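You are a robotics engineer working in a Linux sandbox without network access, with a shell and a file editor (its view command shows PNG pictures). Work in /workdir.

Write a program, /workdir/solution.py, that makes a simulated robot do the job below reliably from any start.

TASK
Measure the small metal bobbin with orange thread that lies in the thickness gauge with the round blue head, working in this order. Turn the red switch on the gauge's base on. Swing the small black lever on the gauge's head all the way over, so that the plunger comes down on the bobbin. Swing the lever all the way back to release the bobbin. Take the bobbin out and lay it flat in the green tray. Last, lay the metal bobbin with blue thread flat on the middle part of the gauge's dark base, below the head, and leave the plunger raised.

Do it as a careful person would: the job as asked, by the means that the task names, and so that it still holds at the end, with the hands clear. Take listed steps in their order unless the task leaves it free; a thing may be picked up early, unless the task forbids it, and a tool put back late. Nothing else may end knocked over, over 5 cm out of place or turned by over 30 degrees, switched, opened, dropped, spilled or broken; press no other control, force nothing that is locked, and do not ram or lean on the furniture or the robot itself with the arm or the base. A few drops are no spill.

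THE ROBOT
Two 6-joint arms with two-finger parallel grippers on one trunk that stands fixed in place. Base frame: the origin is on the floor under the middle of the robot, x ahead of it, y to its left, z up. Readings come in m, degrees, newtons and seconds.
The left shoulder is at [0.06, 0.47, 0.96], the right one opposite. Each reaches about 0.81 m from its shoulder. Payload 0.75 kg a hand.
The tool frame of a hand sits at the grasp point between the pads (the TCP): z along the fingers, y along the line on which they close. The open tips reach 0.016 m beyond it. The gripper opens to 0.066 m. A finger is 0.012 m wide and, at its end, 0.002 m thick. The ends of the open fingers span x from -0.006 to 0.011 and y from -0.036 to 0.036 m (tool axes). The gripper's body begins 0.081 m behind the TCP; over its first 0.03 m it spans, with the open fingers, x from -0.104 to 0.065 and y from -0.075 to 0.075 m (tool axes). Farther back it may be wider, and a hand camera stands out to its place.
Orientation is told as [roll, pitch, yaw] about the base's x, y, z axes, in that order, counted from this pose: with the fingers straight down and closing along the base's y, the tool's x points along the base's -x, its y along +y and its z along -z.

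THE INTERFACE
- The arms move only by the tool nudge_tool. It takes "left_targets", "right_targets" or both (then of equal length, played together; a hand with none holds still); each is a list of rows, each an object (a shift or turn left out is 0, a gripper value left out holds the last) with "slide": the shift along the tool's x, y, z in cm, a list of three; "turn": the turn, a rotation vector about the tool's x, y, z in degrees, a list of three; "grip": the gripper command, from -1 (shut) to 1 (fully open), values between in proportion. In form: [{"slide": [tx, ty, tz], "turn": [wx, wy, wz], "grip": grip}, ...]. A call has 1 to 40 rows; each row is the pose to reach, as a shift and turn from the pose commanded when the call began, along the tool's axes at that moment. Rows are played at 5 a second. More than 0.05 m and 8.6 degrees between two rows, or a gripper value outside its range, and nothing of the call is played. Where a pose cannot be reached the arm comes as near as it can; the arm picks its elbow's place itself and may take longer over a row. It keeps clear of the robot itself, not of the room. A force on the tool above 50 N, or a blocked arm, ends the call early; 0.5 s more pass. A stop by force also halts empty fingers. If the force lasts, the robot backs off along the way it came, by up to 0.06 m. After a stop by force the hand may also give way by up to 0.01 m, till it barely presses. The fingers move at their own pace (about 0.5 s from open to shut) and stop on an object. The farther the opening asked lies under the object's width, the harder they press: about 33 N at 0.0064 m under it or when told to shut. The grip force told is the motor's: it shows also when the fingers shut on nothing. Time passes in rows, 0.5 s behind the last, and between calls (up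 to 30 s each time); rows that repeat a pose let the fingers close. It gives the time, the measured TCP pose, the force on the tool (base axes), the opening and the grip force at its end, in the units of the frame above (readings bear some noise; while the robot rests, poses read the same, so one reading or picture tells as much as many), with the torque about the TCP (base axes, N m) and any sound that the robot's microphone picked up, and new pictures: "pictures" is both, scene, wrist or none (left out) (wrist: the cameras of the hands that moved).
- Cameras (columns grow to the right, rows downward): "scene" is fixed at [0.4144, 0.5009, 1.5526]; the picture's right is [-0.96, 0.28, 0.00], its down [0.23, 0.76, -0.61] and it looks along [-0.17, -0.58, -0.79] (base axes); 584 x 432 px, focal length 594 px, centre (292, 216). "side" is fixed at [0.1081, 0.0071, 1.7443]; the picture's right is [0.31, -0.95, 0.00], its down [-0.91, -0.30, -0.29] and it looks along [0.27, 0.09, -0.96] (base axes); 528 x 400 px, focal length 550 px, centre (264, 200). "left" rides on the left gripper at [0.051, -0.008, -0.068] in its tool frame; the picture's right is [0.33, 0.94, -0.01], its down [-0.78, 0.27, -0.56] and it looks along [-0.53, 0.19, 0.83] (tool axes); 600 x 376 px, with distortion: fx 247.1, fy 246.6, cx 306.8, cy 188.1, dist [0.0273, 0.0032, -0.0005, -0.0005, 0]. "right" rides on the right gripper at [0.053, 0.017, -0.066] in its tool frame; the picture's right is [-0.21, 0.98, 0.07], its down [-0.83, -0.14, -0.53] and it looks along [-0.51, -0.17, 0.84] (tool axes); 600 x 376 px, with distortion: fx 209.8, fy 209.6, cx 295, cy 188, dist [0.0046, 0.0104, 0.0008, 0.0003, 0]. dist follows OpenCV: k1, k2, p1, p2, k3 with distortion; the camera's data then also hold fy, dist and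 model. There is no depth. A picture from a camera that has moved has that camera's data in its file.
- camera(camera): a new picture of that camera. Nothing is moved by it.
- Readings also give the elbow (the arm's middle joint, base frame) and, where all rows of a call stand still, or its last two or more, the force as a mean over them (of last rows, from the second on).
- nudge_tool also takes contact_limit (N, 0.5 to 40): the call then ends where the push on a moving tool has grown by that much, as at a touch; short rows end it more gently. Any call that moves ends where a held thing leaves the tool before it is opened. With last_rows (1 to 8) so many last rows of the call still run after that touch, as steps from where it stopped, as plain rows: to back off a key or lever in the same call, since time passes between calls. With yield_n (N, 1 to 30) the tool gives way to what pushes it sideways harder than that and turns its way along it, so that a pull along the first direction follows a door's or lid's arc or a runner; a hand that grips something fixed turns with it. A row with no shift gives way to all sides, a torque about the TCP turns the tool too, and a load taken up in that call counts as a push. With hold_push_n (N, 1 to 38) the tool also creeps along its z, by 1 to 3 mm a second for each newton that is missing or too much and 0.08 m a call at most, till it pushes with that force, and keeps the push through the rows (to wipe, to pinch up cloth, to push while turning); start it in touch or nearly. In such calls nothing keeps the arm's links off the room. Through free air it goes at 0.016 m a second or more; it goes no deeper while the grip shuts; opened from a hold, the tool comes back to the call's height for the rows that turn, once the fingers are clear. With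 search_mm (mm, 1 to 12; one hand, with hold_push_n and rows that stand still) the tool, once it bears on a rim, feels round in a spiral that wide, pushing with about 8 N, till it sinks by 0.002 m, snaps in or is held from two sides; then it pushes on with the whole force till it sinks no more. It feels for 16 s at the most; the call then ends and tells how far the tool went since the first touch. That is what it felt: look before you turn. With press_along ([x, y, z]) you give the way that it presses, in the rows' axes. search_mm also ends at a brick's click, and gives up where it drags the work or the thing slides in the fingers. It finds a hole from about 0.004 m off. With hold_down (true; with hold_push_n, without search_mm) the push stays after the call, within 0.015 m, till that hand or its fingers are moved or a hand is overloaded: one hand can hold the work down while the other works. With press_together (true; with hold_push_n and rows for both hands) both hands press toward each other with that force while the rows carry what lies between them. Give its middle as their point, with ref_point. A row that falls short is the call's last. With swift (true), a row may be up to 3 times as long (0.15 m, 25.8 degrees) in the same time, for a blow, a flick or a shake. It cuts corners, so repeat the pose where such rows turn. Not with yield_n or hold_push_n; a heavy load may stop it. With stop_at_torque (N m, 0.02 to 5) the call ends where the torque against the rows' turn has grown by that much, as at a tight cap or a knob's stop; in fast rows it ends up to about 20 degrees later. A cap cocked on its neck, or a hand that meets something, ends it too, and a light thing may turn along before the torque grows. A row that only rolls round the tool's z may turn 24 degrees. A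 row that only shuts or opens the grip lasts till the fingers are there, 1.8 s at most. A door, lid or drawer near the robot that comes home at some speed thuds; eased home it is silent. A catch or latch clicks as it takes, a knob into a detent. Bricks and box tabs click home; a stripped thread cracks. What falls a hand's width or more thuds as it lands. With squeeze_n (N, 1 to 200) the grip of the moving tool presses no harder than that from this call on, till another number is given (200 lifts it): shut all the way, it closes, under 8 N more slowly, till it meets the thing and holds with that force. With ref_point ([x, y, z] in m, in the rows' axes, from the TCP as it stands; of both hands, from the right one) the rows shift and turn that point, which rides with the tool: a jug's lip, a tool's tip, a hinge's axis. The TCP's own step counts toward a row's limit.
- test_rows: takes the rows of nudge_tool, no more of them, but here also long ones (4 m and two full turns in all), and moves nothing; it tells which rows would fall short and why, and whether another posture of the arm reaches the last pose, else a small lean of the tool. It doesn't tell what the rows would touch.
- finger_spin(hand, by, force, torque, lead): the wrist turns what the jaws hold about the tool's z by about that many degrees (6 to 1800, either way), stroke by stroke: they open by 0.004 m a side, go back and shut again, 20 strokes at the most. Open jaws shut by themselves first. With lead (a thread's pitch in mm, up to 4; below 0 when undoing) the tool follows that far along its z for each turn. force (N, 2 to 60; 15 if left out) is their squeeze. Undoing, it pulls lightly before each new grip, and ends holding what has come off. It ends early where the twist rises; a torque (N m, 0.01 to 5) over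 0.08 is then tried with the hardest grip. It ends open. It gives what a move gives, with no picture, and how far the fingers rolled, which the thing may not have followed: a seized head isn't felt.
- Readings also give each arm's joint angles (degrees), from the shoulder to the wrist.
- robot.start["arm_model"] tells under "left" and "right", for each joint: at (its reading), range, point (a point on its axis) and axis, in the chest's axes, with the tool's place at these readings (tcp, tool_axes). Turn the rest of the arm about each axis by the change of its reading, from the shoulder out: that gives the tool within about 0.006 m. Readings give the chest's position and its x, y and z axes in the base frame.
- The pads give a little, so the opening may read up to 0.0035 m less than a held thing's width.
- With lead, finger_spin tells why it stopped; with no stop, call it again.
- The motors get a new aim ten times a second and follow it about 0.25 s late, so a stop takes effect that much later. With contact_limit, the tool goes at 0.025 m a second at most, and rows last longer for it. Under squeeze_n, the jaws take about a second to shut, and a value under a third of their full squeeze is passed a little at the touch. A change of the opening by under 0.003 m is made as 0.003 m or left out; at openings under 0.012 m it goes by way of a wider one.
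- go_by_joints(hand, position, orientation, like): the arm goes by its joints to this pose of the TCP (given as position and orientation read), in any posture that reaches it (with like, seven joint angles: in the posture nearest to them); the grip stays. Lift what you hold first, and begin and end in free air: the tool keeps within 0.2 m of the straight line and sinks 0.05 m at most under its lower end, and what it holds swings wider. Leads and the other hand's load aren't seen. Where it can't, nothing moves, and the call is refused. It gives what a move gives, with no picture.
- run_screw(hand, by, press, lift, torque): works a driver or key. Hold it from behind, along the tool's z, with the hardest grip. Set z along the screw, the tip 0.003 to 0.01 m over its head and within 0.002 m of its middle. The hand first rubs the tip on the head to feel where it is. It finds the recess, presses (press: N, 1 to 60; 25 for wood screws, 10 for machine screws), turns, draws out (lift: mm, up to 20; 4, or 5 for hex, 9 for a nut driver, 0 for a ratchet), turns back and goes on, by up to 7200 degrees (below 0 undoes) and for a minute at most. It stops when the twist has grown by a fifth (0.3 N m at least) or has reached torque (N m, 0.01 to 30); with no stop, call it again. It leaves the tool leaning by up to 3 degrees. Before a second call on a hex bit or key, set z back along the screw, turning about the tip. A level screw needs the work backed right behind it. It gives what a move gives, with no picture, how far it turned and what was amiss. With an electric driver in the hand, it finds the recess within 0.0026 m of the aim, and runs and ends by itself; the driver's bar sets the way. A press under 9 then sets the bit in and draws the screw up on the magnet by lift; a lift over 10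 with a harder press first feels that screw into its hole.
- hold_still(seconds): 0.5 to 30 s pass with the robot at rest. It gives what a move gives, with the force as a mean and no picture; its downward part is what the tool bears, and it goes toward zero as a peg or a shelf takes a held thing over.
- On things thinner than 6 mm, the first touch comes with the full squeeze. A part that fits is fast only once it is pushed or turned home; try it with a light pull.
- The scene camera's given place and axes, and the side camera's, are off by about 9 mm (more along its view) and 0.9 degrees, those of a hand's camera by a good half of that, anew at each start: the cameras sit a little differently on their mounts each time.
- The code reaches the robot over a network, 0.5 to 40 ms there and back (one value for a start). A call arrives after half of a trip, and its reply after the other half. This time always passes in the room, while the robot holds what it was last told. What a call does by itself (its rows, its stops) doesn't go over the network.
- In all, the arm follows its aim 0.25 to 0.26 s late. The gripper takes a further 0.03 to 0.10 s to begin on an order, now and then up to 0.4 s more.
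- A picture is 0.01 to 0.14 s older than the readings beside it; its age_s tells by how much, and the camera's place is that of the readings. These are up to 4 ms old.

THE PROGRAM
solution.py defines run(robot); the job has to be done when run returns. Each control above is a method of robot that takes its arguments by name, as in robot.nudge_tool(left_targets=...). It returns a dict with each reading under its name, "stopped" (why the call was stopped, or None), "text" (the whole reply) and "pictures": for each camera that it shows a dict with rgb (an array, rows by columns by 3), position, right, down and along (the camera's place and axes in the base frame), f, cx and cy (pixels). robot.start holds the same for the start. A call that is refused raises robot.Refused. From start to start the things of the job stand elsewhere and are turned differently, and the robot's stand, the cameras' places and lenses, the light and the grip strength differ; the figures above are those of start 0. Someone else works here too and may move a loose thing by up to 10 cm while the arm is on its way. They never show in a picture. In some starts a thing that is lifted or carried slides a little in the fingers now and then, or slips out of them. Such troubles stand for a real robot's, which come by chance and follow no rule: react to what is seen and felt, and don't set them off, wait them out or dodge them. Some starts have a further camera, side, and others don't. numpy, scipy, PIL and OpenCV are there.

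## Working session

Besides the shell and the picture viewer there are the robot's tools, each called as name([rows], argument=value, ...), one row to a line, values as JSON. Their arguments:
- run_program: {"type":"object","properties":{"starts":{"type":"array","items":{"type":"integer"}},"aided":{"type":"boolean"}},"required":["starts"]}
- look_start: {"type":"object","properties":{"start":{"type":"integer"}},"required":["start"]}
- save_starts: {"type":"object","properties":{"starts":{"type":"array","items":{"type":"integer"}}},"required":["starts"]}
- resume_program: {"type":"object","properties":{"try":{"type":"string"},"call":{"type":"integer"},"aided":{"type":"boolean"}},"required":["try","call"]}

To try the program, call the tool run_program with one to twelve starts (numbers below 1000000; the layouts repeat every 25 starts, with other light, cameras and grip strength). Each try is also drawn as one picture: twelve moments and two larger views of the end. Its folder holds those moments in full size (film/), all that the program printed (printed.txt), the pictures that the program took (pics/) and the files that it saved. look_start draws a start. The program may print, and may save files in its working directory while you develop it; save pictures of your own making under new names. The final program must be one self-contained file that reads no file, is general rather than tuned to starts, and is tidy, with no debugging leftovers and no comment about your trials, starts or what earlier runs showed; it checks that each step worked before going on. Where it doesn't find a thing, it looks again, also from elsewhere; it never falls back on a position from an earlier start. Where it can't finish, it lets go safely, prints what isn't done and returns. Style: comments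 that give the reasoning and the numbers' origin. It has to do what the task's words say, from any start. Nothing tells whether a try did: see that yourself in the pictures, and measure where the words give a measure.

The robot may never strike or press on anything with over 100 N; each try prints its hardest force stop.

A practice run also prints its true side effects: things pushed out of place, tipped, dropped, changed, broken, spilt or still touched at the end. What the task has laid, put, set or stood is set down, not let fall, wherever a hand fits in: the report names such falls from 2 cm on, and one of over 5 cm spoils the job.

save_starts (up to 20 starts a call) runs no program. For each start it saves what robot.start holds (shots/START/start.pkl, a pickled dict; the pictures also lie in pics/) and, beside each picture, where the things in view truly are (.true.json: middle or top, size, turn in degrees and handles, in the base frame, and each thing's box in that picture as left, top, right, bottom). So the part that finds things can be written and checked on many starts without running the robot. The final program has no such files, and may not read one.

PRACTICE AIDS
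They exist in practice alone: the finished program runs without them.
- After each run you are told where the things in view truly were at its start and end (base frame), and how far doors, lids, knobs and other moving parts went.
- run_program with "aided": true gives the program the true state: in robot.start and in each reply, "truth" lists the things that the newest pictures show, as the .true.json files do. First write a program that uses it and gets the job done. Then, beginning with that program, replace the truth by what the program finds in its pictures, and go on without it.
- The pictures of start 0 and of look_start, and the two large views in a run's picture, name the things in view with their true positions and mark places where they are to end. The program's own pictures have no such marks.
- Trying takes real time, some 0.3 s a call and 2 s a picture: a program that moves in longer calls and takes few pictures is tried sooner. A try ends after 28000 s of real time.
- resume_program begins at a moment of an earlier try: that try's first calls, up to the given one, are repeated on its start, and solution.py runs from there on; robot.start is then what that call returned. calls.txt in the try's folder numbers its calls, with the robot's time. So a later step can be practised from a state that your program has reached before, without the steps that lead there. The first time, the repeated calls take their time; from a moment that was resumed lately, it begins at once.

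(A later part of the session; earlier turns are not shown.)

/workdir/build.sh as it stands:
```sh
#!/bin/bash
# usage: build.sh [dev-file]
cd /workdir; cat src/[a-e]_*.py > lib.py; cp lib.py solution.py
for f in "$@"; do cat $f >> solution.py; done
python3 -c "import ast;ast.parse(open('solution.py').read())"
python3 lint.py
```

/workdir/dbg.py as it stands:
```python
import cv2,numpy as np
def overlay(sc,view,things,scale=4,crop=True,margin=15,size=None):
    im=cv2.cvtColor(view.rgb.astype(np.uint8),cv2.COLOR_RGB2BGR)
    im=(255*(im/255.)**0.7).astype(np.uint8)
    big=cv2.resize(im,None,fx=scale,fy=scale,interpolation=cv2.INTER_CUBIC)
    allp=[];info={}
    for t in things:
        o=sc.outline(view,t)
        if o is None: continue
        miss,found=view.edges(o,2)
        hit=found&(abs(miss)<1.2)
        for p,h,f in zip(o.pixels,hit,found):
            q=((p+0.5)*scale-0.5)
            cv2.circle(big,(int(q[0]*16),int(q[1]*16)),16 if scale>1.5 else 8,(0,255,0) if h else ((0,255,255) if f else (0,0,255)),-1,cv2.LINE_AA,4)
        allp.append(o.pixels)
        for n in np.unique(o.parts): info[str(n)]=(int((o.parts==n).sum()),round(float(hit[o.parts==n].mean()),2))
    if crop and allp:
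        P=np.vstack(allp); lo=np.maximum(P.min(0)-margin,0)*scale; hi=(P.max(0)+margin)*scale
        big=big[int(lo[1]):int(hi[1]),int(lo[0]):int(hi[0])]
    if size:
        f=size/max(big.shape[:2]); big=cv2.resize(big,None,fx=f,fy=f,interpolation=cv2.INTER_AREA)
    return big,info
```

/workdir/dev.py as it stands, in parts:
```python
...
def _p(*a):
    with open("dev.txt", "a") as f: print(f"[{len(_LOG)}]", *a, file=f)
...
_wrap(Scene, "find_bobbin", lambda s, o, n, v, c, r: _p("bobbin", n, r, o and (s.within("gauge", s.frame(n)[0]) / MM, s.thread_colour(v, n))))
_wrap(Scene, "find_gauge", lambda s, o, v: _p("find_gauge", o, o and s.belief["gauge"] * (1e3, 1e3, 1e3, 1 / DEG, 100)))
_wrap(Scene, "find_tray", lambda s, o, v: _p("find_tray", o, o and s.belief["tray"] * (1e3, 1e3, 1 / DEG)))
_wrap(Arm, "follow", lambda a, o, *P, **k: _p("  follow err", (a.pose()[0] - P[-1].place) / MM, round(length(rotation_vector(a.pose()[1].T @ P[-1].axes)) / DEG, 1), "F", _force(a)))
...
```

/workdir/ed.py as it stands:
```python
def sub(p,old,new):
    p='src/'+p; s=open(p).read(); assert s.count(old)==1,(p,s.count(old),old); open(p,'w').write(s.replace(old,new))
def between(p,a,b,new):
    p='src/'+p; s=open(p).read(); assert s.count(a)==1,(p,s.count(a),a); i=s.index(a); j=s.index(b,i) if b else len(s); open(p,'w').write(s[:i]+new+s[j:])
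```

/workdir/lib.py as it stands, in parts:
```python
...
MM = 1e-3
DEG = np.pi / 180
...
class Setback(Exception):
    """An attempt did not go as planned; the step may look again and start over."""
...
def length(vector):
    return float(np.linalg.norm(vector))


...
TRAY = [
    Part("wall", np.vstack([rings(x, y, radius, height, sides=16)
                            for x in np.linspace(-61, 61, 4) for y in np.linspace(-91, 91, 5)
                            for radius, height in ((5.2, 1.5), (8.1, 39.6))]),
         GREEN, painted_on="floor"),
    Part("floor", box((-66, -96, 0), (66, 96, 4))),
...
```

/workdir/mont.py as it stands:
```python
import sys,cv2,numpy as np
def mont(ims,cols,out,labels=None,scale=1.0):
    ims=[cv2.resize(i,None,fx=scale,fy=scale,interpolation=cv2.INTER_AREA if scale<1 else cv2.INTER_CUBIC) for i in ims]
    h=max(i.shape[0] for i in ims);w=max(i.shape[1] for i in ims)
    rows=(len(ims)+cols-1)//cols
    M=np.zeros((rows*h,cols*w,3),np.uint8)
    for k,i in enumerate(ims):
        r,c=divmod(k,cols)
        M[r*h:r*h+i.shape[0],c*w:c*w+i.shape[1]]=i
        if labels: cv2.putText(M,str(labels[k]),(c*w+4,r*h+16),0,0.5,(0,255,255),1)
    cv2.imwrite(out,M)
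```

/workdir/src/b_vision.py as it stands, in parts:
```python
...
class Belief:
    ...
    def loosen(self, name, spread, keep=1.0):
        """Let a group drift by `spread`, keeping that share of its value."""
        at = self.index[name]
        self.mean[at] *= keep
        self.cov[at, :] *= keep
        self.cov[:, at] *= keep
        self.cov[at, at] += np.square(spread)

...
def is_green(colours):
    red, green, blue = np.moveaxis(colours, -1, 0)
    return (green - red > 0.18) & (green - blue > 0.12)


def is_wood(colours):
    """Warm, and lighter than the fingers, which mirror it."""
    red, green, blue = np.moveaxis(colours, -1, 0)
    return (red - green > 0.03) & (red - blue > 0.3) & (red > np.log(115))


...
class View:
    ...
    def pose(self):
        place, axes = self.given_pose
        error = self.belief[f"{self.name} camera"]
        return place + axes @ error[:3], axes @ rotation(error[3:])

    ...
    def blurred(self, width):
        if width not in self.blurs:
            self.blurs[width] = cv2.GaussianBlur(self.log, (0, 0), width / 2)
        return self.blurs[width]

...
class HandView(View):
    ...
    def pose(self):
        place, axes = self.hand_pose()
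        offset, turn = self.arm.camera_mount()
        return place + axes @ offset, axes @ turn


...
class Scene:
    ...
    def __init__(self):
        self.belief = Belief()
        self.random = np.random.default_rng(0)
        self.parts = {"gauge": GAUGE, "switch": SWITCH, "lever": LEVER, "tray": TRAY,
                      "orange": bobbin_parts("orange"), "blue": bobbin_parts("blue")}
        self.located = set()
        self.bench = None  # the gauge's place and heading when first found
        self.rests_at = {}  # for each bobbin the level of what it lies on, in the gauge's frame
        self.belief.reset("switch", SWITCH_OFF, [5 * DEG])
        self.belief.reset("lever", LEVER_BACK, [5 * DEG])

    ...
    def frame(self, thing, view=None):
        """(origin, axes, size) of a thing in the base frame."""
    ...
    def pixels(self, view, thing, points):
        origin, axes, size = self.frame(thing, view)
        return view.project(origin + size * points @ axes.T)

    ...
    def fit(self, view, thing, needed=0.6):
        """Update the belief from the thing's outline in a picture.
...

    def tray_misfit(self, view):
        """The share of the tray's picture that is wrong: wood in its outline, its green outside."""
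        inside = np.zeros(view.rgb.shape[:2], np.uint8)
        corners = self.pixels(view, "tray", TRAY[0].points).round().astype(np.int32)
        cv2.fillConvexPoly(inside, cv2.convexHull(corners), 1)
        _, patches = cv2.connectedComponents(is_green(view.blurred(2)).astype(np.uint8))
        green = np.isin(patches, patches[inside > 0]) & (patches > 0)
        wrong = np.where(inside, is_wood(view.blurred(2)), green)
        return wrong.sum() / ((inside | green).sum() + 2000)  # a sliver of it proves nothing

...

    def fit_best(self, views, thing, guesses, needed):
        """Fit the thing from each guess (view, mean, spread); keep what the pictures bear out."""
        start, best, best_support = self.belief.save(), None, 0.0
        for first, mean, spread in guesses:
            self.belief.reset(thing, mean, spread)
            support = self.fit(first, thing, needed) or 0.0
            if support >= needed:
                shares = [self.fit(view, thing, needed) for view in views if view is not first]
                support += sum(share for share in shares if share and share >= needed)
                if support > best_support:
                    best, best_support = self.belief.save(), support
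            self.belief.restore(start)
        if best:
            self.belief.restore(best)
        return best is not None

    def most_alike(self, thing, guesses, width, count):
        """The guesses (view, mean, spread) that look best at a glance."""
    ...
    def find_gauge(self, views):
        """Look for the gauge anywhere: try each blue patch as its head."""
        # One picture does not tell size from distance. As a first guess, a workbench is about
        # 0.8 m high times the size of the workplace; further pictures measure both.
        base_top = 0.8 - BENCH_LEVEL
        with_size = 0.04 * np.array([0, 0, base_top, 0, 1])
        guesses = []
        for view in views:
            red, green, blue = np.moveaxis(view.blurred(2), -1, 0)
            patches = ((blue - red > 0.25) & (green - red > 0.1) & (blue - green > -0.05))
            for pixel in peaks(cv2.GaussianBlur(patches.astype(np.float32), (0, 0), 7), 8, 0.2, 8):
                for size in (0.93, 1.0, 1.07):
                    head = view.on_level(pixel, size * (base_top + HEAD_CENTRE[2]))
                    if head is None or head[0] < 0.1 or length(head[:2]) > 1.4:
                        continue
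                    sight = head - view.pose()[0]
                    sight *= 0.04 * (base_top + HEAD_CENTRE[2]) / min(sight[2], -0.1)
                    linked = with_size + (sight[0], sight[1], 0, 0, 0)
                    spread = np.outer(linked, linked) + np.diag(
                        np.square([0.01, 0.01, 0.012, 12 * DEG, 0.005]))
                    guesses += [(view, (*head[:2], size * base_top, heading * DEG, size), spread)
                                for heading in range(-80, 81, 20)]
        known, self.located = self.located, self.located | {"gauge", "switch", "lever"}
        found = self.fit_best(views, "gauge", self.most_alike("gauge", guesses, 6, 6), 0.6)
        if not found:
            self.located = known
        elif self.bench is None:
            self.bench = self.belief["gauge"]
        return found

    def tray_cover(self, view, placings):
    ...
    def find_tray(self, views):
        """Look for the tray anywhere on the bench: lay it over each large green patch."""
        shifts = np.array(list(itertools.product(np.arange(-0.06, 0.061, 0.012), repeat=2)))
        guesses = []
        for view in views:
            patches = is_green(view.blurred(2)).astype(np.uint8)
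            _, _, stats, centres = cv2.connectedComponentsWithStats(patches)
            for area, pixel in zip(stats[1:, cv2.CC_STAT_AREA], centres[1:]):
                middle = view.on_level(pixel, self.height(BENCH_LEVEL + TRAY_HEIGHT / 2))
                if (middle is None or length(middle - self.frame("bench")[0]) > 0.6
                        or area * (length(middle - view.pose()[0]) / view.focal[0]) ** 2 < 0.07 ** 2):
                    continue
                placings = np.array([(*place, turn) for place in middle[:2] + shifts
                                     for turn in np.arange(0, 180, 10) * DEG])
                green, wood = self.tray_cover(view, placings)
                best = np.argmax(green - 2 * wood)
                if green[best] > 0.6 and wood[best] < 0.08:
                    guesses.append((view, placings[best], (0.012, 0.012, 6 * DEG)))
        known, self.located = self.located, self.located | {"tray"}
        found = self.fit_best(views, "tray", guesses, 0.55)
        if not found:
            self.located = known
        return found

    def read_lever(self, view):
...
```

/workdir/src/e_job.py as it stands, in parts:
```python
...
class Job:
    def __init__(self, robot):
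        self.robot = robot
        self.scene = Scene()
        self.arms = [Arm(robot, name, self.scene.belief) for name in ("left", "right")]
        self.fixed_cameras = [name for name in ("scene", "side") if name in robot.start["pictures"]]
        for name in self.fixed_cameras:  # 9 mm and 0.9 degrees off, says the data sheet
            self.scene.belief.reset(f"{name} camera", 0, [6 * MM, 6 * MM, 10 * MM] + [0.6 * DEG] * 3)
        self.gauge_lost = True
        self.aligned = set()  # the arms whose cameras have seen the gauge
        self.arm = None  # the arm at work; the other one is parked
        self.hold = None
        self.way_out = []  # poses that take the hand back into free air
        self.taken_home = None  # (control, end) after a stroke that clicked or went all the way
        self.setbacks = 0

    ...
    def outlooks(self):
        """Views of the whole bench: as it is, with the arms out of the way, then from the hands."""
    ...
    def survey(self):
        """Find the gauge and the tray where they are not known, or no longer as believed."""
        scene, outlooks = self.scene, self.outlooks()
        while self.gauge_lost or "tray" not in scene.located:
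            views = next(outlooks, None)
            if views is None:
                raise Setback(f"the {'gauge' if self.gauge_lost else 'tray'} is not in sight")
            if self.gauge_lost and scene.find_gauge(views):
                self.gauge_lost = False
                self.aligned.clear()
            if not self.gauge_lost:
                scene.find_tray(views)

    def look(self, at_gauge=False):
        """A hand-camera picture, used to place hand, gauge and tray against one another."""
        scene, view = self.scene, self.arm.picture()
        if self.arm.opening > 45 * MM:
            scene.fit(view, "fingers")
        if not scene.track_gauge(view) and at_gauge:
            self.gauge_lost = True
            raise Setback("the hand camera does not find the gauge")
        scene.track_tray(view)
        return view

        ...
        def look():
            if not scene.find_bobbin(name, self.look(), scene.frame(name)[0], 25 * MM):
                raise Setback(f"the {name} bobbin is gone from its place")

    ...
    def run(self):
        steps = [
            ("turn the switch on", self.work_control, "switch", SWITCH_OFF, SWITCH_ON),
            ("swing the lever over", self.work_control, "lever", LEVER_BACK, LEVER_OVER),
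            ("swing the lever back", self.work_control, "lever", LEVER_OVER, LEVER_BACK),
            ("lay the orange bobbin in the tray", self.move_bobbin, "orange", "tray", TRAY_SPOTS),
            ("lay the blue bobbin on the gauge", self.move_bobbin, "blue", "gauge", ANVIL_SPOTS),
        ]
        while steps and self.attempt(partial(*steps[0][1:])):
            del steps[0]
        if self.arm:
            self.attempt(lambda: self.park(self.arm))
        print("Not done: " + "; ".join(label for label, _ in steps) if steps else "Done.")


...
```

```bash
cd /workdir && cat src/c_arm.py
```

```text
# ------------------------------------------------------------------------------------ the arms

TOOL_ON_WRIST = np.array([[0.0, 0, 1], [0, 1, 0], [-1, 0, 0]])  # fingers along the forearm
FULL_OPENING = 0.066
PARKED = np.array([0, -40, 105, 0, 110, 0]) * DEG  # folded up over the robot's own deck
STRAIGHT_WRIST = 9 * DEG  # within this the two roll joints line up and a pose does not fix them
REACH = np.array([0.6, 0.6, 0.5, 0.2, 0.22, 0.1])  # about how far each joint swings the hand (m)
# What the model of an arm's errors leaves over; it changes gradually with the posture.
WOBBLE = np.array([0.6 * MM] * 3 + [0.15 * DEG] * 3)


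class Arm:
    """One arm: its kinematics, the errors of its readings, and moves that allow for friction.

    Joints: waist, shoulder, elbow, forearm roll, wrist pitch, wrist roll, as the motors read them.
    """

    def __init__(self, robot, name, belief):
        self.robot, self.name, self.belief = robot, name, belief
        start = robot.start
        model = start["arm_model"][name]
        points = np.array(model["point"])
        self.sense = np.sign(model["axis"][0][2])  # the left arm's waist and rolls are mirrored
        self.shoulder = points[1] + start["chest position"]
        self.upper, self.fore = length(points[3] - points[1]), length(points[5] - points[3])
        self.hand = length(model["tcp"] - points[5])
        elbow = rot_z(-self.sense * model["at"][0] * DEG) @ (points[3] - points[1])
        self.crook = np.arctan2(elbow[0], elbow[2]) - model["at"][1] * DEG
        self.limits = np.delete(model["range"], 2, axis=0).T * DEG  # the third entry is no joint

        # Spreads as found by comparing read poses with poses seen against the gauge.
        spreads = {"camera": [4 * MM] * 3 + [0.35 * DEG] * 3,
                   "zeros": np.array([0.6, 0.5, 0.6, 2, 2, 2.5]) * DEG,
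                   "flex": [0.5 * DEG] * 2,
                   "shift": [5 * MM] * 3,
                   "tip": [0.8 * MM] * 3,
                   "wobble": WOBBLE}
        self.unknowns = [f"{name} {kind}" for kind in spreads]
        for unknown, spread in zip(self.unknowns, spreads.values()):
            belief.reset(unknown, 0, spread)

        self.joints = self.opening = None
        self.note(start)
        place, axes = self.read_pose(self.joints)
        eye, eye_axes = camera_pose(start["pictures"][name])
        self.given_mount = axes.T @ (eye - place), axes.T @ eye_axes
        self.last_look = self.joints
        self.command = None  # the joints last asked for; None while that is not known
        self.clicked = False

    # Kinematics

    def read_pose(self, joints):
        """The TCP's pose as the robot would read it at these joints."""
        waist = rot_z(self.sense * joints[0])
        forearm = waist @ rot_y(joints[1] + joints[2] - np.pi / 2)
        axes = (forearm @ rot_x(self.sense * joints[3]) @ rot_y(joints[4])
                @ rot_x(self.sense * joints[5]) @ TOOL_ON_WRIST)
        return self.elbow(joints) + self.fore * forearm[:, 0] + self.hand * axes[:, 2], axes

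    def elbow(self, joints):
        upper_arm = rot_z(self.sense * joints[0]) @ rot_y(joints[1] + self.crook)
        return self.shoulder + self.upper * upper_arm[:, 2]

    def read_joints(self, pose, near, wrist_side=None):
        """Joints that read as this TCP pose, elbow up; out of reach, the arm is stretched."""
        place, axes = pose
        wrist = place - self.hand * axes[:, 2] - self.shoulder
        bearing, out, span = np.arctan2(wrist[1], wrist[0]), length(wrist[:2]), length(wrist)
        cosine = (self.upper ** 2 + span ** 2 - self.fore ** 2) / (2 * self.upper * span)
        lean = np.arctan2(out, wrist[2]) - np.arccos(min(cosine, 1))
        dip = np.arctan2(self.upper * np.cos(lean) - wrist[2], out - self.upper * np.sin(lean))
        rest = (rot_z(bearing) @ rot_y(dip)).T @ axes @ TOOL_ON_WRIST.T
        choices = [np.array([self.sense * bearing, lean - self.crook,
                             dip - lean + self.crook + np.pi / 2,
                             self.sense * np.arctan2(side * rest[1, 0], -side * rest[2, 0]),
                             side * np.arccos(np.clip(rest[0, 0], -1, 1)),
                             self.sense * np.arctan2(side * rest[0, 1], side * rest[0, 2])])
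                   for side in ([wrist_side] if wrist_side else [1, -1])]
        return min(choices, key=lambda joints: np.abs(joints - near).sum())

    def joint_errors(self, joints):
        """True less read joint angles: wrong zeros, and the wrist bending under the hand."""
        dip = joints[1] + joints[2] - np.pi / 2
        roll, pitch = joints[3], joints[4]
        loads = (np.cos(dip) * np.sin(roll) * np.sin(pitch),
                 np.cos(dip) * np.cos(roll) * np.cos(pitch) - np.sin(dip) * np.sin(pitch))
        errors = self.belief[f"{self.name} zeros"]
        errors[3:5] += self.belief[f"{self.name} flex"] * loads
        return errors

    def true_pose(self, joints):
        """Where the fingertips really are when the motors read these joints."""
        place, axes = self.read_pose(joints + self.joint_errors(joints))
        wobble = self.belief[f"{self.name} wobble"]
        place = place + axes @ (TIP + self.belief[f"{self.name} tip"])
        return place + self.belief[f"{self.name} shift"] + wobble[:3], rotation(wobble[3:]) @ axes

    def joints_for(self, pose, near, wrist_side=None):
        """The inverse of true_pose."""
        wobble = self.belief[f"{self.name} wobble"]
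        axes = rotation(-wobble[3:]) @ pose[1]
        place = pose[0] - self.belief[f"{self.name} shift"] - wobble[:3]
        place = place - axes @ (TIP + self.belief[f"{self.name} tip"])
        joints = self.read_joints((place, axes), near, wrist_side)
        return joints - self.joint_errors(joints - self.joint_errors(joints))

    def leeway(self, joints):
        """The least angle left to a joint's end or to a nearly straight elbow."""
        return min((joints - self.limits[0]).min(), (self.limits[1] - joints).min(),
                   joints[2] - self.crook - 12 * DEG)

    def joints_along(self, poses, wrist_side):
        """Joints for each pose; None unless the arm can pass smoothly through them all."""
        path = []
        for pose in poses:
            joints = self.joints_for(pose, self.joints, wrist_side)
            if (self.leeway(joints) < 3 * DEG or abs(joints[4]) < 1.5 * STRAIGHT_WRIST
                    or (path and np.abs(joints - path[-1]).max() > 50 * DEG)):
                return None
            path.append(joints)

    def pose(self):
        return self.true_pose(self.joints)

    def camera_mount(self):
        """The hand camera's place (from the fingertips) and axes, in the tool's axes."""
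        error = self.belief[f"{self.name} camera"]
        return self.given_mount[0] + error[:3] - TIP, self.given_mount[1] @ rotation(error[3:])

    def joints_of_camera(self, pose):
        """Joints from a picture's camera data, which carry more digits than the readings."""
        axes = pose[1] @ self.given_mount[1].T
        return self.near_told((pose[0] - axes @ self.given_mount[0], axes), self.joints)

    def near_told(self, pose, told):
        """Joints for a read pose; at a straight wrist or elbow the told ones are the better."""
        joints = self.read_joints(pose, told)
        return joints if np.abs(joints - told).max() < 2 * DEG else told

    # Readings

    def note(self, reply):
        turn = Rotation.from_euler("xyz", reply[f"{self.name}_orientation"], degrees=True)
        pose = np.array(reply[f"{self.name}_position"]), turn.as_matrix() @ FINGERS_DOWN
        self.joints = self.near_told(pose, np.delete(reply[f"{self.name}_joint angles"], 2) * DEG)
        self.opening = reply[f"{self.name}_grip_width"]

    def picture(self):
        keep = np.exp(-length(self.joints - self.last_look) - 0.03)
        self.belief.loosen(f"{self.name} wobble", WOBBLE * np.sqrt(1 - keep ** 2), keep)
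        self.last_look = self.joints
        return HandView(self, self.robot.camera(camera=self.name)["pictures"][self.name])

    # Moves

    def lags(self, joints):
        """Reading less command of each joint at rest, after rising (row 0) or falling (row 1).

        Weight and friction both grow with the level reach of upper arm, forearm and hand; the
        factors (degrees, and degrees per metre) are a least-squares fit to moves in free air.
        """
        outward = rot_z(self.sense * joints[0])[:, 0]
        upper = self.upper * np.sin(joints[1] + self.crook)
        fore = self.fore * np.sin(joints[1] + joints[2])
        hand = outward @ self.read_pose(joints)[1] @ (-0.02, 0, 0.1)
        rising = [-0.15, 0.04 + 1.9 * upper - 0.7 * fore + 1.3 * hand,
                  -0.36 + 1.1 * fore + 0.4 * hand, -0.15, -0.24, -0.2]
        falling = [0.15, 0.21 + 5.1 * upper + 4.5 * fore + 3.7 * hand,
                   0.39 + 1.3 * fore + 3.1 * hand, 0.15, 0.24, 0.2]
        return np.array([rising, falling]) * DEG

    def command_joints(self, command):
        """Give a command outright; rows only tell changes from the last one."""
        place, axes = self.read_pose(command)
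        angles = Rotation.from_matrix(axes @ FINGERS_DOWN).as_euler("xyz", degrees=True)
        reply = self.robot.go_by_joints(hand=self.name, position=place.tolist(),
                                        orientation=angles.tolist(),
                                        like=np.insert(command / DEG, 2, 0).tolist())
        self.finish(reply, command)

    def ensure_command(self):
        """At the start and after a stop the commanded pose is not known: hold the present one."""
        if self.command is None:
            self.command_joints(self.joints - self.lags(self.joints).mean(axis=0))

    def finish(self, reply, command):
        self.note(reply)
        self.command = command
        self.clicked |= "click" in reply["text"]
        # No sag or friction leaves the tool 5 cm from its command.
        astray = length(self.read_pose(self.joints)[0] - self.read_pose(command)[0]) > 0.05
        if reply["stopped"] or astray or "short" in reply["text"]:
            self.command = None
            raise Setback(f"the {self.name} arm was held up ({reply['stopped'] or 'fell short'})")

    def send(self, commands, opening=None, **options):
        """Play joint commands as rows; `opening` is one width or one for each row."""
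        widths = None if opening is None else np.broadcast_to(opening, len(commands))
        for first in range(0, len(commands), 40):
            batch = commands[first:first + 40]
            origin, frame = self.read_pose(self.command)
            rows = [{"slide": (100 * frame.T @ (place - origin)).tolist(),
                     "turn": (rotation_vector(frame.T @ axes) / DEG).tolist()}
                    for place, axes in map(self.read_pose, batch)]
            if widths is not None:
                for row, width in zip(rows, widths[first:]):
                    row["grip"] = float(np.clip(2 * width / FULL_OPENING - 1, -1, 1))
            reply = self.robot.nudge_tool(**{f"{self.name}_targets": rows}, **options)
            self.finish(reply, batch[-1])

    def play(self, path, opening=None):
        """Make the readings follow a path of joints, one a row, by leading each with its lag.

        If an opening is given, the fingers go to it evenly along the way.
        """
        self.ensure_command()
        previous, lag = self.joints, self.joints - self.command
        senses, commands = np.zeros(6), []
        for joints in path:
            step = joints - previous
            before, senses = senses, np.where(np.abs(step) > 0.02 * DEG, np.sign(step), senses)
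            lag = np.select([senses > 0, senses < 0], self.lags(joints), lag)
            if (senses != before)[1:3].any():
                # Shoulder and elbow stick over 1 to 2 degrees: take that up before going on.
                commands.append(previous - lag)
            commands.append(joints - lag)
            previous = joints
        if opening is not None:
            opening = np.append(np.linspace(self.opening, opening, len(commands) + 1)[1:], opening)
        self.send(commands + commands[-1:], opening)

    def line(self, poses, step, whole=True):
        """Joints along straight lines of the fingertips through the poses, or as far as they go."""
        path, joints, (place, axes) = [], self.joints, self.pose()
        for goal, goal_axes, _ in poses:
            twist = rotation_vector(goal_axes @ axes.T)
            count = int(max(length(goal - place) / step, length(twist) / (2 * DEG))) + 1
            for share in np.arange(1, count + 1) / count:
                pose = place + share * (goal - place), rotation(share * twist) @ axes
                before, joints = joints, self.joints_for(pose, joints)
                if self.leeway(joints) < 0 or np.abs(joints - before).max() > 40 * DEG:
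                    if whole:
                        raise Setback(f"the {self.name} arm cannot follow the line")
                    return path
                path.append(joints)
            place, axes = goal, goal_axes
        return path

    def follow(self, *poses, step=6 * MM, opening=None):
        """Go slowly through the poses: at 3 cm/s the joints' unequal delays cost under 2 mm."""
        self.play(self.line(poses, step), opening)

    def creep(self, *poses, opening=None):
        self.follow(*poses, step=3 * MM, opening=opening)

    def turn_to_click(self, poses, force):
        """Pinch a control and follow the poses, 4 degrees at a time, to one step past its click."""
        self.clicked = False
        self.grip(0, force)
        path = self.line(poses, 3 * MM)
        for first in range(0, len(path), 2):
            last_step = self.clicked
            self.play(path[first:first + 2])
            if last_step:
                break

    def settle(self, pose, tolerance=0.9 * MM):
        """Correct the fingertips' place a few times; each move scatters by about a millimetre."""
        for _ in range(5):
            if length(self.pose()[0] - pose[0]) < tolerance:
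                break
            self.follow(pose)

    def approach(self, pose):
        """Come in along the fingers; a halt 12 mm short shows the lags for the last stretch."""
        self.follow(pose._replace(place=pose.place - 12 * MM * pose.axes[:, 2]))
        self.creep(pose)
        self.settle(pose)

    def fold_up(self):
        """Park with nothing known of the room: leaning the shoulder back only lifts the hand."""
        raised = self.joints.copy()
        raised[1] = min(raised[1], PARKED[1])
        self.swing([raised, PARKED])

    def swing(self, corners):
        """Go through free air along straight lines in joint space, easing in at the end."""
        path, joints = [], self.joints
        for corner in corners:
            change = np.abs(corner - joints)
            # Bounds on the tool's turn and shift that keep a row within 8.6 degrees and 5 cm.
            count = int(max(change.sum() / (6 * DEG), change[:3].sum() / (2.5 * DEG))) + 1
            path += list(np.linspace(joints, corner, count + 1)[1:])
            joints = corner
        last_but_one = path[-2] if len(path) > 1 else self.joints
        path[-1:] = [last_but_one + share * (joints - last_but_one) for share in (0.6, 0.9, 1)]
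        runs = [list(run) for straight, run in
                itertools.groupby(path, lambda joints: abs(joints[4]) < STRAIGHT_WRIST)
                if not straight]
        for run in runs:
            if run[0] is not path[0] or abs(self.joints[4]) < STRAIGHT_WRIST:
                self.command_joints(run[0] - self.lags(run[0]).mean(axis=0))
            self.play(run)

    def grip(self, opening, force=200):
        """Move the fingers alone and wait for them; they press with `force` (N) at most."""
        self.ensure_command()
        self.send([self.command] * (3 if force == 200 else 6), opening, squeeze_n=force)
```

```bash
cd /workdir && cat src/d_plan.py
```

```text
# ------------------------------------------------------------------------ ways to do the steps

Pose = namedtuple("Pose", "place axes opening")

# One way for a hand to do a step. poses() works out its poses from the belief as it then is,
# touches names the parts that the fingers may touch, and drawback is how much less it is liked.
Way = namedtuple("Way", "poses touches drawback")

# A held bobbin: its name, its middle from the fingertips in the tool's axes, and how the hand
# was tilted and rolled when the bobbin lay flat.
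Hold = namedtuple("Hold", "name offset tilt roll")

# A way chosen for an arm, with the joints at its first pose.
Plan = namedtuple("Plan", "merit arm way joints")

CAMERA_UP, CAMERA_DOWN = np.pi, 0.0
MOST_TIPPED = 33 * DEG  # half the slant from which a bobbin would fall on its rim, not flat


def degrees(first, last, step):
    return np.arange(first, last + 1, step) * DEG


def ahead(axes):
    """The level direction in which a hand with level jaws points."""
    return axes[:, 2] * (1, 1, 0) / length(axes[:2, 2])


def tilt_and_roll(axes):
    return np.arccos(-axes[2, 2]), CAMERA_UP if axes[2, 0] > 0 else CAMERA_DOWN


def lead_in(pose, scale=1.0):
    """Two stops on the way to a pose, to look from; wide open fingers hide less."""
    stops = (80 * MM * scale, FULL_OPENING), ((12 + 20 * scale) * MM, 52 * MM)
    return [Pose(pose.place - back * pose.axes[:, 2], pose.axes, max(opening * scale, pose.opening))
            for back, opening in stops] + [pose]


def viewing_ways(scene, target, distance, liked_tilt, liked_heading=0.0):
    """Point the fingers at the target: it then shows in the clear half of the hand's picture."""
    def poses(heading, tilt):
        axes = attitude(scene.heading + heading, tilt)
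        return [Pose(target - distance * axes[:, 2], axes, FULL_OPENING)]

    return [Way(partial(poses, heading, tilt), (),
                0.6 * (abs(heading) - liked_heading) ** 2 + 5 * (tilt - liked_tilt) ** 2)
            for heading in degrees(-105, 105, 15) for tilt in degrees(35, 85, 10)]


def stroke(pose_at, first, sweep):
    """In to a control, along its arc, and out again."""
    count = int(abs(sweep) / (12 * DEG)) + 2
    arc = [pose_at(angle) for angle in np.linspace(first, first + sweep, count)]
    return lead_in(arc[0]) + arc[1:] + lead_in(arc[-1])[1:2]


def sweeps(needed, slack):
    """(sweep, drawback) of a stroke: all that is needed and the grip's slack, or else a part."""
    whole = abs(needed) + slack
    return [(np.copysign(sweep, needed), 1.5 * (whole - sweep) + 0.6 * (sweep < abs(needed)))
            for sweep in np.arange(whole, min(16 * DEG, abs(needed) + DEG), -8 * DEG)]


def switch_ways(scene, goal):
    """Pinch the blade and swing the hand round the switch's axis.

    The gauge's head leaves no room straight above, hence the tilt, and so the arm may need
    several strokes. The blade is stubby: pinched askew it still follows the fingers, unless they
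    are turned just short of square to it, where the squeeze would turn it back.
    """
    def poses(first, sweep, tilt, roll):
        def pose_at(angle):
            place = scene.from_gauge(SWITCH_PIVOT + rot_z(angle) @ (4.5 * MM, 0, 15 * MM))
            return Pose(place, attitude(scene.heading + angle, tilt, roll), 28 * MM)

        return stroke(pose_at, first, sweep)

    now = max(scene.belief["switch"][0], goal + DEG)
    # The pads give, so that the blade may trail the fingers by some 15 degrees.
    return [Way(partial(poses, now - skew + about, sweep, tilt, roll), ("blade", "collar"),
                drawback + 0.2 * skew + (tilt - 45 * DEG) ** 2 + 0.4 * (roll == CAMERA_DOWN))
            for skew in degrees(0, 120, 15) for about in (0, np.pi)
            for sweep, drawback in sweeps(goal - now, 20 * DEG)
            for tilt in degrees(36, 60, 8) for roll in (CAMERA_UP, CAMERA_DOWN)]


def lever_ways(scene, goal):
    """Clamp the lever's outer 20 mm and turn the hand with it.

    The gauge stands loose, and a mere push on the lever slides it over the bench; clamped, the
    lever is turned by a pure torque. With one finger above it and one below, the hand may point
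    `aside` from the lever's own direction. With the fingers on its flanks the hand may `slant`
    against it, and so reach a gauge that stands far off. That grip passes little torque, so it
    also bears on the upright lever toward its pivot, which holds the gauge to the bench.
    """
    def poses(sweep, aside, slant, roll):
        def pose_at(angle):
            lever = rot_z(scene.heading) @ rot_y(angle)
            axes = lever @ attitude(aside, np.pi / 2 + slant, roll)
            end = scene.from_gauge(LEVER_PIVOT) - scene.size * LEVER_LENGTH * lever[:, 0]
            place = end + 11 * MM * lever[:, 0] + 9 * MM * axes[:, 2]
            if slant:
                bearing = 6 * MM * np.sin(angle) ** 2 * (angle < now)
                place = end + (7 * MM + bearing) * lever[:, 0] + 2 * MM * axes[:, 2]
            return Pose(place, axes, 26 * MM)

        now = scene.belief["lever"][0]
        return stroke(pose_at, now, sweep)

    # Best is a hand turned so that its camera sees the lever from the side, not end on.
    holds = [((aside, 0, roll), 0.6 * (aside + np.sign(roll) * 20 * DEG) ** 2 + 0.2 * (roll < 0))
             for aside in degrees(-90, 60, 10) for roll in (-np.pi / 2, np.pi / 2)]
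    holds += [((0, slant, roll), 2 + slant)
              for slant in degrees(10, 90, 8) for roll in (CAMERA_UP, CAMERA_DOWN)]
    return [Way(partial(poses, sweep, *hold), ("lever",), drawback + awkwardness)
            for sweep, drawback in sweeps(goal - scene.belief["lever"][0], 10 * DEG)
            for hold, awkwardness in holds]


def lane(scene, pose, scale):
    """From a pose with the bobbin resting, out to a height that just clears the tray's rim.

    On the gauge it first has to come out level from under the plunger.
    """
    stops = (0, 0), (0, 4), (3, 25), (8, 56)
    if scene.support(pose.place)[0] == "base":
        stops = (0, 0), (0, 4), (18 + 10 * scale, 6), (65 * scale, 28 * scale)
    return [pose._replace(place=pose.place + (up * UP - back * ahead(pose.axes)) * MM)
            for back, up in stops]


def stances(scene, place):
    """(heading, tilt, scale of the way in, drawback) of a hand at a bobbin in this place.

    Under the gauge's head the hand must lie low enough for its camera, yet keep off the bench.
    A short way in serves where the gauge stands close to the robot's deck.
    """
    under_head = length((place - scene.frame("gauge")[0])[:2]) < 30 * MM
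    return [(heading, tilt, scale, 0.15 * heading ** 2 + 1.2 * (1 - scale))
            for heading in degrees(-120, 120, 10 if under_head else 15)
            for tilt in (degrees(46, 60, 2) if under_head else degrees(20, 60, 4))
            for scale in ((1.0,) if scene.support(place)[0] == "floor" else (1.0, 0.45))]


def picking_ways(scene, name, liked_tilt, roll):
    """Take the bobbin by its rims, with the fingers' lowest corner just off what it lies on."""
    def poses(heading, tilt, scale):
        axes = attitude(scene.heading + heading, tilt, roll)
        radius, middle = scene.size * BOBBIN_RADIUS, scene.frame(name)[0]
        place = middle + 6 * MM * np.sin(tilt) * ahead(axes)
        place[2] = scene.height(scene.rests_at[name]) + TIP_HALF_WIDTH * np.sin(tilt) + 1.5 * MM
        # Near the plunger its shoe must stay between the fingers, so they close toward it.
        to_plunger = scene.frame("gauge")[0] - middle
        shift, spare = 0.0, 9 * MM
        if length(to_plunger) < 20 * MM:
            shift = to_plunger @ axes[:, 1]
            shift, spare = shift - np.clip(shift, -2 * MM, 2 * MM), 4.5 * MM
        low, high = min(-spare, shift - 2 * MM), max(spare, shift + 2 * MM)
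        parted = Pose(place + (low + high) / 2 * axes[:, 1], axes, 2 * radius + high - low)
        closed = Pose(place + shift * axes[:, 1], axes, 2 * radius)
        return lead_in(parted, scale) + lane(scene, closed, scale)

    lies_at = scene.frame(name)[0]
    return [Way(partial(poses, heading, tilt, scale), (name, scene.support(lies_at)[0]),
                drawback + 1.5 * abs(tilt - liked_tilt) + 0.8 * (roll == CAMERA_DOWN))
            for heading, tilt, scale, drawback in stances(scene, lies_at)
            if abs(tilt - liked_tilt) < MOST_TIPPED - 3 * DEG]


def laying_ways(scene, hold, thing, spots):
    """Set the held bobbin down at one of the spots: (x, y, drawback) in a thing's frame."""
    def spot(x, y):
        origin, axes, size = scene.frame(thing)
        return origin + size * axes @ (x, y, 0)

    def poses(x, y, heading, tilt, scale):
        middle = spot(x, y)
        floor = scene.height(scene.support(middle)[1])
        # Held at another tilt than it was taken with, it lands on one rim and then tips flat.
        raised = BOBBIN_HEIGHT / 2 + 0.8 * BOBBIN_RADIUS * abs(tilt - hold.tilt)
        middle[2] = floor + scene.size * raised
        axes = attitude(scene.heading + heading, tilt, hold.roll)
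        place = middle - axes @ hold.offset
        place[2] = max(place[2], floor + TIP_HALF_WIDTH * np.sin(tilt) + MM)
        down = Pose(place, axes, 2 * scene.size * BOBBIN_RADIUS)
        parted = down._replace(opening=down.opening + 9 * MM)
        return (lead_in(parted, scale) + lane(scene, down, scale))[::-1]

    ways = []
    for x, y, off_centre in spots:
        touches = hold.name, scene.support(spot(x, y))[0]
        ways += [Way(partial(poses, x, y, heading, tilt, scale), touches,
                     off_centre + drawback + 4 * (tilt - hold.tilt) ** 2)
                 for heading, tilt, scale, drawback in stances(scene, spot(x, y))
                 if abs(tilt - hold.tilt) < MOST_TIPPED]
    return ways


# ------------------------------------------------------------------------------------ planning

class Planner:
    """Room to move for one arm, among the things as they are believed to stand just now."""

    def __init__(self, scene, arm, hold=None):
        self.scene, self.arm, self.hold = scene, arm, hold
        standing = scene.located - ({hold.name} if hold else set())
        robot = [(part, (np.zeros(3), np.diag([1, np.sign(arm.shoulder[1]), 1]), 1.0))
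                 for part in ROBOT]
        self.robot = Solids(robot)
        self.solids = Solids(scene.placed_parts(standing) + robot
                             + [(part, scene.frame("bench")) for part in BENCH])
        offset, turn = arm.camera_mount()
        self.body = np.vstack([HAND_SKIN, offset + CAMERA_SKIN @ turn.T])
        self.load = np.zeros((0, 3))
        if hold:
            flat = attitude(0, hold.tilt, hold.roll)
            self.load = hold.offset + scene.size * scene.parts[hold.name][0].points @ flat

    def room(self, joints, opening, touches=()):
        """The least distance to anything: from the fingers, and from the rest of the arm."""
        place, axes = self.arm.true_pose(joints)
        fingers = np.vstack([finger_skin(round(opening, 3)), self.load])
        wrist = place - (self.arm.hand + TIP[2]) * axes[:, 2]
        forearm = np.linspace(wrist, self.arm.elbow(joints), 8)
        distances = self.solids.distances(
            np.vstack([place + np.vstack([fingers, self.body]) @ axes.T, forearm]))
        distances[:, -len(forearm):] -= 45 * MM  # half the forearm's thickness
        watched = ~np.isin(self.solids.names, touches)
        # The robot refuses to bring the hand, as it reads it, within about a centimetre of itself.
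        place, axes = self.arm.read_pose(joints)
        allowed = self.robot.distances(place + (self.body + TIP) @ axes.T).min() - 9 * MM
        return (distances[watched, :len(fingers)].min(),
                min(distances[:, len(fingers):].min(), allowed))

    def best(self, ways, least=5 * MM, jitter=0.0):
        """The plan with the most room and leeway, or None.

        `least` is the room that the hand's body must have; `jitter` varies the choice.
        """
        best = None
        drawbacks = [way.drawback for way in ways] + jitter * self.scene.random.normal(size=len(ways))
        for i in np.argsort(drawbacks):
            if best and best.merit > 3.7 - drawbacks[i]:  # the rest cannot be much better
                break
            poses = ways[i].poses()
            for wrist_side in (1, -1):
                path = self.arm.joints_along(poses, wrist_side)
                if path is not None:
                    to_beat = best.merit + drawbacks[i] if best else -np.inf
                    merit = self.merit(poses, path, ways[i].touches, least, to_beat)
                    if merit > to_beat:
                        best = Plan(merit - drawbacks[i], self.arm, ways[i], path[0])
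        return best

    def merit(self, poses, path, touches, least, to_beat):
        """Up to a point each for leeway, a bent wrist, room for the fingers and room for the body."""
        ease = (min(min(map(self.arm.leeway, path)) / (12 * DEG), 1)
                + min(np.abs(path[:, 4]).min() / (30 * DEG), 1)
                - np.abs(path[0] - self.arm.joints).sum() * (0.16 if self.hold else 0.04))
        fingers, body = least, least + 12 * MM
        for i in np.argsort([pose.place[2] for pose in poses]):
            room = self.room(path[i], poses[i].opening, touches)
            fingers, body = np.minimum((fingers, body), room)
            merit = ease + fingers / least + (body - least) / (12 * MM)
            if fingers < least / 5 or body < least or merit < to_beat:
                return -np.inf
        return merit

    def free_between(self, first, last, margin, ceiling, ends):
        """Whether a straight line in joint space keeps the margin.

        The route's `ends` (joints, room) may have less, but the room must grow away from them.
        """
        count = int(length((last - first) * REACH) / (margin / 2)) + 2
        for joints in self.scene.random.permutation(np.linspace(first, last, count)[1:]):
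            if self.hold:  # a bobbin is carried low and over the bench, in case it slips
                x, _, z = self.scene.within("bench", self.arm.true_pose(joints)[0])
                if z > ceiling or x < STRIP_FRONT + 50 * MM:
                    return False
            needed = [room - 3 * MM + margin * length((joints - end) * REACH) / 0.1
                      for end, room in ends]
            if min(self.room(joints, self.arm.opening)) < min(margin, *needed):
                return False
        return True

    def route(self, goal, margin):
        """Corners of a free path to these joints, or None.

        Unless the straight line is free, random paths are grown from both ends until two meet.
        """
        arm, random = self.arm, self.scene.random
        ends = [(end, min(self.room(end, arm.opening))) for end in (arm.joints, goal)]
        if self.free_between(arm.joints, goal, margin, 0.06, ends):
            return [goal]
        trees = [[arm.joints]], [[goal]]
        for trial, extent in enumerate(np.geomspace(0.01, 0.2, 3000)):
            free = partial(self.free_between, margin=margin * (1 - trial / 6000),
                           ceiling=0.045 + 1.5 * extent, ends=ends)
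            tree, other = trees[trial % 2], trees[1 - trial % 2]
            path = tree[int(len(tree) * random.uniform() ** 2)]
            aside = extent * random.normal(size=6) / REACH * (1, 1, 1, 0.7, 0.7, 0.3)
            corner = path[-1] + random.uniform() * aside + random.uniform() ** 3 * (other[0][0] - path[-1])
            if arm.leeway(corner) < 2 * DEG or not free(path[-1], corner):
                continue
            tree.append(path + [corner])
            nearest = min(other, key=lambda path: length((path[-1] - corner) * REACH))
            if free(corner, nearest[-1]):
                whole = (tree[-1] + nearest[::-1])[::-1 if trial % 2 else 1]
                corners = whole[:1]
                for corner, following in zip(whole[1:], whole[2:]):
                    if not free(corners[-1], following):
                        corners.append(corner)
                return corners[1:] + [goal]
        return None
```

```bash
cd /workdir && cat t_move.py replay.py && ls runs
```

```text
from replay import *
rng=np.random.default_rng(1)
for run in sys.argv[2:]:
  H=holding(run); L=pickle.load(open(f'runs/{run}/log.pkl','rb')); out=[]
  if sys.argv[1]=='tray':
    for i,j,v,rep in stored(run,H[-4:-3]):
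        sc=j.scene; sv=sc.belief.save(); t=sc.belief['tray']
        for d in (0,10,20,30,40,50,60,70,80,100):
            sc.belief.restore(sv); sc.located.add('tray'); a=rng.uniform(0,6.3); sc.belief.mean[sc.belief.index['tray']]+=(d*MM*np.cos(a),d*MM*np.sin(a),rng.normal()*d*.1*DEG)
            sc.track_tray(v); out.append(f"{d}>"+(f"{length((sc.belief['tray']-t)[:2])*1000:.0f}" if 'tray' in sc.located else 'L'))
    out.append(str(sorted((round(float(j.scene.tray_misfit(v)),3),i) for i,j,v,rep in stored(run))[-2:]))
  else:
    for i,j,v,rep in stored(run,list(L[2])[1::2]):
        sc=j.scene; t=sc.within('gauge',v.hand_pose()[0]); d=rng.choice([10,20,40,70]); a=rng.uniform(0,6.3); sc.belief.mean[sc.belief.index['gauge']]+=(d*MM*np.cos(a),d*MM*np.sin(a),0,rng.normal()*d*.1*DEG,0)
        r=sc.track_gauge(v); out.append(f"{d}>"+(f"{length(sc.within('gauge',v.hand_pose()[0])-t)*1000:.0f}" if r else str(r)[0]))
  print(run,*out,flush=True)
import sys,glob,pickle
from lib import *
from dbg import overlay
from mont import mont
np.set_printoptions(precision=2,suppress=True,linewidth=200)
class R: pass
def replay(run):
    """yields (index, job, view, reply) after each hand look"""
    d=glob.glob(f'runs/{run}')[0]; L=pickle.load(open(d+'/log.pkl','rb'))
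    r=R(); r.start=L[0]; j=Job(r); j.find_things()
    for i,(name,kw,rep) in enumerate(L[1]):
        if rep is None or isinstance(rep,str): continue
        for a in j.arms:
            if f'{a.name}_position' in rep: a.note(rep)
        for a in j.arms:
            if a.name in rep.get('pictures',{}):
                r.camera=lambda camera:rep; j.arm=a; j.scene.doubt_gauge()
                yield i+1,j,j.look(),rep
def stored(run,which=None):
    """views with the belief as it was in the run"""
    d=glob.glob(f'runs/{run}')[0]; L=pickle.load(open(d+'/log.pkl','rb'))
    r=R(); r.start=L[0]; j=Job(r)
    for i,(sv,loc,rests,name,q,op) in L[2].items():
        if which is not None and i not in which: continue
        j.scene.belief.restore(sv); j.scene.located=set(loc); j.scene.bench=j.scene.belief['gauge']; j.scene.rests_at=dict(rests); j.arm=a=j.arms[name=='right']; a.joints=q; a.opening=op
        rep=L[1][i-1][2]
        yield i,j,HandView(a,rep['pictures'][name]),rep
def before(run,i):
    """the picture of call i, with the belief of the last stored look before it"""
    d=glob.glob(f'runs/{run}')[0]; L=pickle.load(open(d+'/log.pkl','rb'))
    _,j,_,_=next(stored(run,[max(k for k in L[2] if k<i)])); rep=L[1][i-1][2]
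    j.arm=a=[a for a in j.arms if a.name in rep['pictures']][0]; a.last_look=a.joints
    a.note([r for _,_,r in L[1][:i] if not isinstance(r,str) and f'{a.name}_position' in r][-1]); j.robot.camera=lambda camera:rep
    return j,a.picture(),rep
def holding(run):
    L=pickle.load(open(f'runs/{run}/log.pkl','rb')); return [i for i,v in L[2].items() if v[5]<.0235]
003_start6
004_start0
004_start10
004_start22
004_start6
006_start5
007_start5
008_start0
008_start11
008_start5
009_start11
009_start5
010_start1
010_start2
010_start3
010_start5
011_start2
011_start5
012_start10
012_start11
012_start13
012_start19
012_start20
012_start4
013_start0
013_start1
013_start11
013_start112
013_start114
013_start115
013_start116
013_start3
013_start6
013_start7
013_start8
013_start9
```

```bash
cd /workdir && export OMP_NUM_THREADS=1 && python3 - <<'EOF'
from ed import *
sub('e_job.py','for label, _ in steps','for label, *_ in steps')
sub('b_vision.py','''    """Warm, and lighter than the fingers, which mirror it."""
    red, green, blue = np.moveaxis(colours, -1, 0)
    return (red - green > 0.03) & (red - blue > 0.3) & (red > np.log(115))''','''    """Warm, but paler than the switch or the thread, and lighter than the fingers."""
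    red, green, blue = np.moveaxis(colours, -1, 0)
    return (np.abs(red - green - 0.2) < 0.17) & (red - blue > 0.3) & (red > np.log(115))''')
between('b_vision.py','    def tray_misfit(self, view):','    def fit_best(','''    def mask(self, view, thing, parts):
        """The pixels that these parts of a thing should cover."""
        mask = np.zeros(view.rgb.shape[:2], np.uint8)
        for part in parts:
            corners = self.pixels(view, thing, part.points).round().astype(np.int32)
            cv2.fillConvexPoly(mask, cv2.convexHull(corners), 1)
        return mask > 0

    def tray_misfit(self, view):
        """The share of the tray's picture that is wrong: wood in its outline, its green outside."""
        clear = ~self.mask(view, "fingers", view.fingers)  # they mirror the tray
        inside = self.mask(view, "tray", TRAY[:1]) & clear
        _, patches = cv2.connectedComponents((is_green(view.blurred(2)) & clear).astype(np.uint8))
        green = np.isin(patches, patches[inside]) & (patches > 0)
        wrong = np.where(inside, is_wood(view.blurred(2)), green)
        # A sliver of the tray proves nothing: count 50 square centimetres more as right.
        sliver = (0.07 * view.focal[0] / length(self.frame("tray")[0] - view.pose()[0])) ** 2
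        return wrong.sum() / ((inside | green).sum() + sliver)

    def track_tray(self, view):
        """Follow the tray, and look for it anew if someone has moved it."""
        self.belief.loosen("tray", (3 * MM, 3 * MM, 1.5 * DEG))
        self.fit(view, "tray")
        if self.tray_misfit(view) > 0.08:
            self.lost.add("tray")
        if "tray" in self.lost:
            self.find_tray([view])

''')
sub('b_vision.py','''        self.located = set()
''','''        self.located = set()
        self.lost = {"gauge", "tray"}  # not found yet, or no longer where they were located
''')
sub('b_vision.py','''        known, self.located = self.located, self.located | {"gauge", "switch", "lever"}
        found = self.fit_best(views, "gauge", self.most_alike("gauge", guesses, 6, 6), 0.6)
        if not found:
            self.located = known
        elif self.bench is None:
            self.bench = self.belief["gauge"]
        return found
''','''        known, self.located = self.located, self.located | {"gauge", "switch", "lever"}
        if self.fit_best(views, "gauge", self.most_alike("gauge", guesses, 6, 6), 0.6):
            self.lost.discard("gauge")
            self.bench = self.belief["gauge"] if self.bench is None else self.bench
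        else:
            self.located = known
''')
sub('b_vision.py','''        found = self.fit_best(views, "tray", guesses, 0.55)
        if not found:
            self.located = known
        return found
''','''        if self.fit_best(views, "tray", guesses, 0.55):
            self.lost.discard("tray")
        else:
            self.located = known
''')
sub('e_job.py','''        self.gauge_lost = True
        self.aligned = set()''','''        self.aligned = set()''')
between('e_job.py','        scene, outlooks = self.scene, self.outlooks()','    def look(self','''        scene, outlooks = self.scene, self.outlooks()
        while scene.lost:
            views = next(outlooks, None)
            if views is None:
                raise Setback(f"the {min(scene.lost)} is not in sight")
            if "gauge" in scene.lost:
                self.aligned.clear()
                scene.find_gauge(views)
            if scene.lost == {"tray"}:
                scene.find_tray(views)

''')
sub('e_job.py','''            self.gauge_lost = True
            raise''','''            scene.lost.add("gauge")
            raise''')
s=open('dev.py').read()
s=s.replace('''_p("find_gauge", o, o and s.belief''','''_p("find_gauge", "gauge" not in s.lost and s.belief''').replace('''_p("find_tray", o, o and s.belief''','''_p("find_tray", "tray" not in s.lost and s.belief''')
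open('dev.py','w').write(s)
s=open('replay.py').read()
s=s.replace("j.scene.located=set(loc);","j.scene.located=set(loc); j.scene.lost=set();")
open('replay.py','w').write(s)
s=open('t_move.py').read()
s=s.replace("sc.located.add('tray');","sc.lost.clear();").replace("if 'tray' in sc.located else","if not sc.lost else")
open('t_move.py','w').write(s)
EOF
./build.sh dev.py; (python3 t_move.py tray $(cd runs; ls -d 01[12]*) > /tmp/a.txt &  python3 t_move.py tray $(cd runs; ls -d 013*) > /tmp/b.txt; wait); cat /tmp/a.txt /tmp/b.txt
```

```text
unused [] long [777, 793, 1477, 1492, 1538, 1572, 1635]
011_start2 0>0 10>10 20>1 30>1 40>1 50>1 60>1 70>1 80>1 100>1 [(0.007, 163), (0.007, 185)]
011_start5 0>0 10>0 20>0 30>0 40>0 50>0 60>0 70>0 80>0 100>0 [(0.006, 197), (0.007, 10)]
012_start10 0>0 10>10 20>20 30>L 40>L 50>L 60>L 70>L 80>L 100>L [(0.01, 149), (0.013, 207)]
012_start11 0>0 10>10 20>4 30>L 40>4 50>L 60>L 70>4 80>L 100>L [(0.015, 8), (0.026, 211)]
012_start13 0>0 10>10 20>1 30>1 40>1 50>1 60>1 70>1 80>1 100>1 [(0.019, 42), (0.067, 151)]
012_start19 0>0 10>10 20>2 30>2 40>2 50>2 60>2 70>2 80>2 100>2 [(0.005, 165), (0.007, 100)]
012_start20 0>0 10>9 20>0 30>0 40>0 50>0 60>0 70>0 80>0 100>0 [(0.042, 161), (0.042, 163)]
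012_start4 0>0 10>10 20>L 30>L 40>L 50>L 60>L 70>L 80>L 100>L [(0.035, 48), (0.046, 50)]
013_start0 0>0 10>0 20>0 30>0 40>0 50>0 60>0 70>0 80>0 100>0 [(0.009, 109), (0.016, 65)]
013_start1 0>0 10>10 20>0 30>0 40>0 50>0 60>0 70>0 80>0 100>0 [(0.003, 162), (0.013, 75)]
013_start11 0>0 10>10 20>3 30>3 40>3 50>3 60>3 70>3 80>25 100>25 [(0.014, 10), (0.016, 244)]
013_start112 0>0 10>1 20>0 30>0 40>0 50>0 60>0 70>0 80>0 100>0 [(0.01, 8), (0.012, 51)]
013_start114 0>0 10>L 20>L 30>L 40>L 50>L 60>L 70>L 80>L 100>L [(0.018, 101), (0.018, 173)]
013_start115 0>1 10>4 20>19 30>4 40>4 50>5 60>5 70>4 80>5 100>4 [(0.022, 8), (0.033, 130)]
013_start116 0>0 10>10 20>0 30>0 40>0 50>0 60>0 70>0 80>0 100>0 [(0.011, 172), (0.011, 181)]
013_start3 0>0 10>10 20>1 30>1 40>1 50>1 60>1 70>1 80>1 100>1 [(0.02, 8), (0.027, 10)]
013_start6 0>0 10>0 20>0 30>0 40>0 50>0 60>0 70>0 80>0 100>0 [(0.019, 10), (0.044, 74)]
013_start7 0>0 10>10 20>20 30>30 40>40 50>L 60>60 70>L 80>L 100>100 [(0.014, 27), (0.016, 11)]
013_start8 0>0 10>9 20>0 30>0 40>0 50>0 60>0 70>0 80>0 100>0 [(0.004, 182), (0.012, 174)]
013_start9 [(0.025, 31), (0.025, 65)]
```

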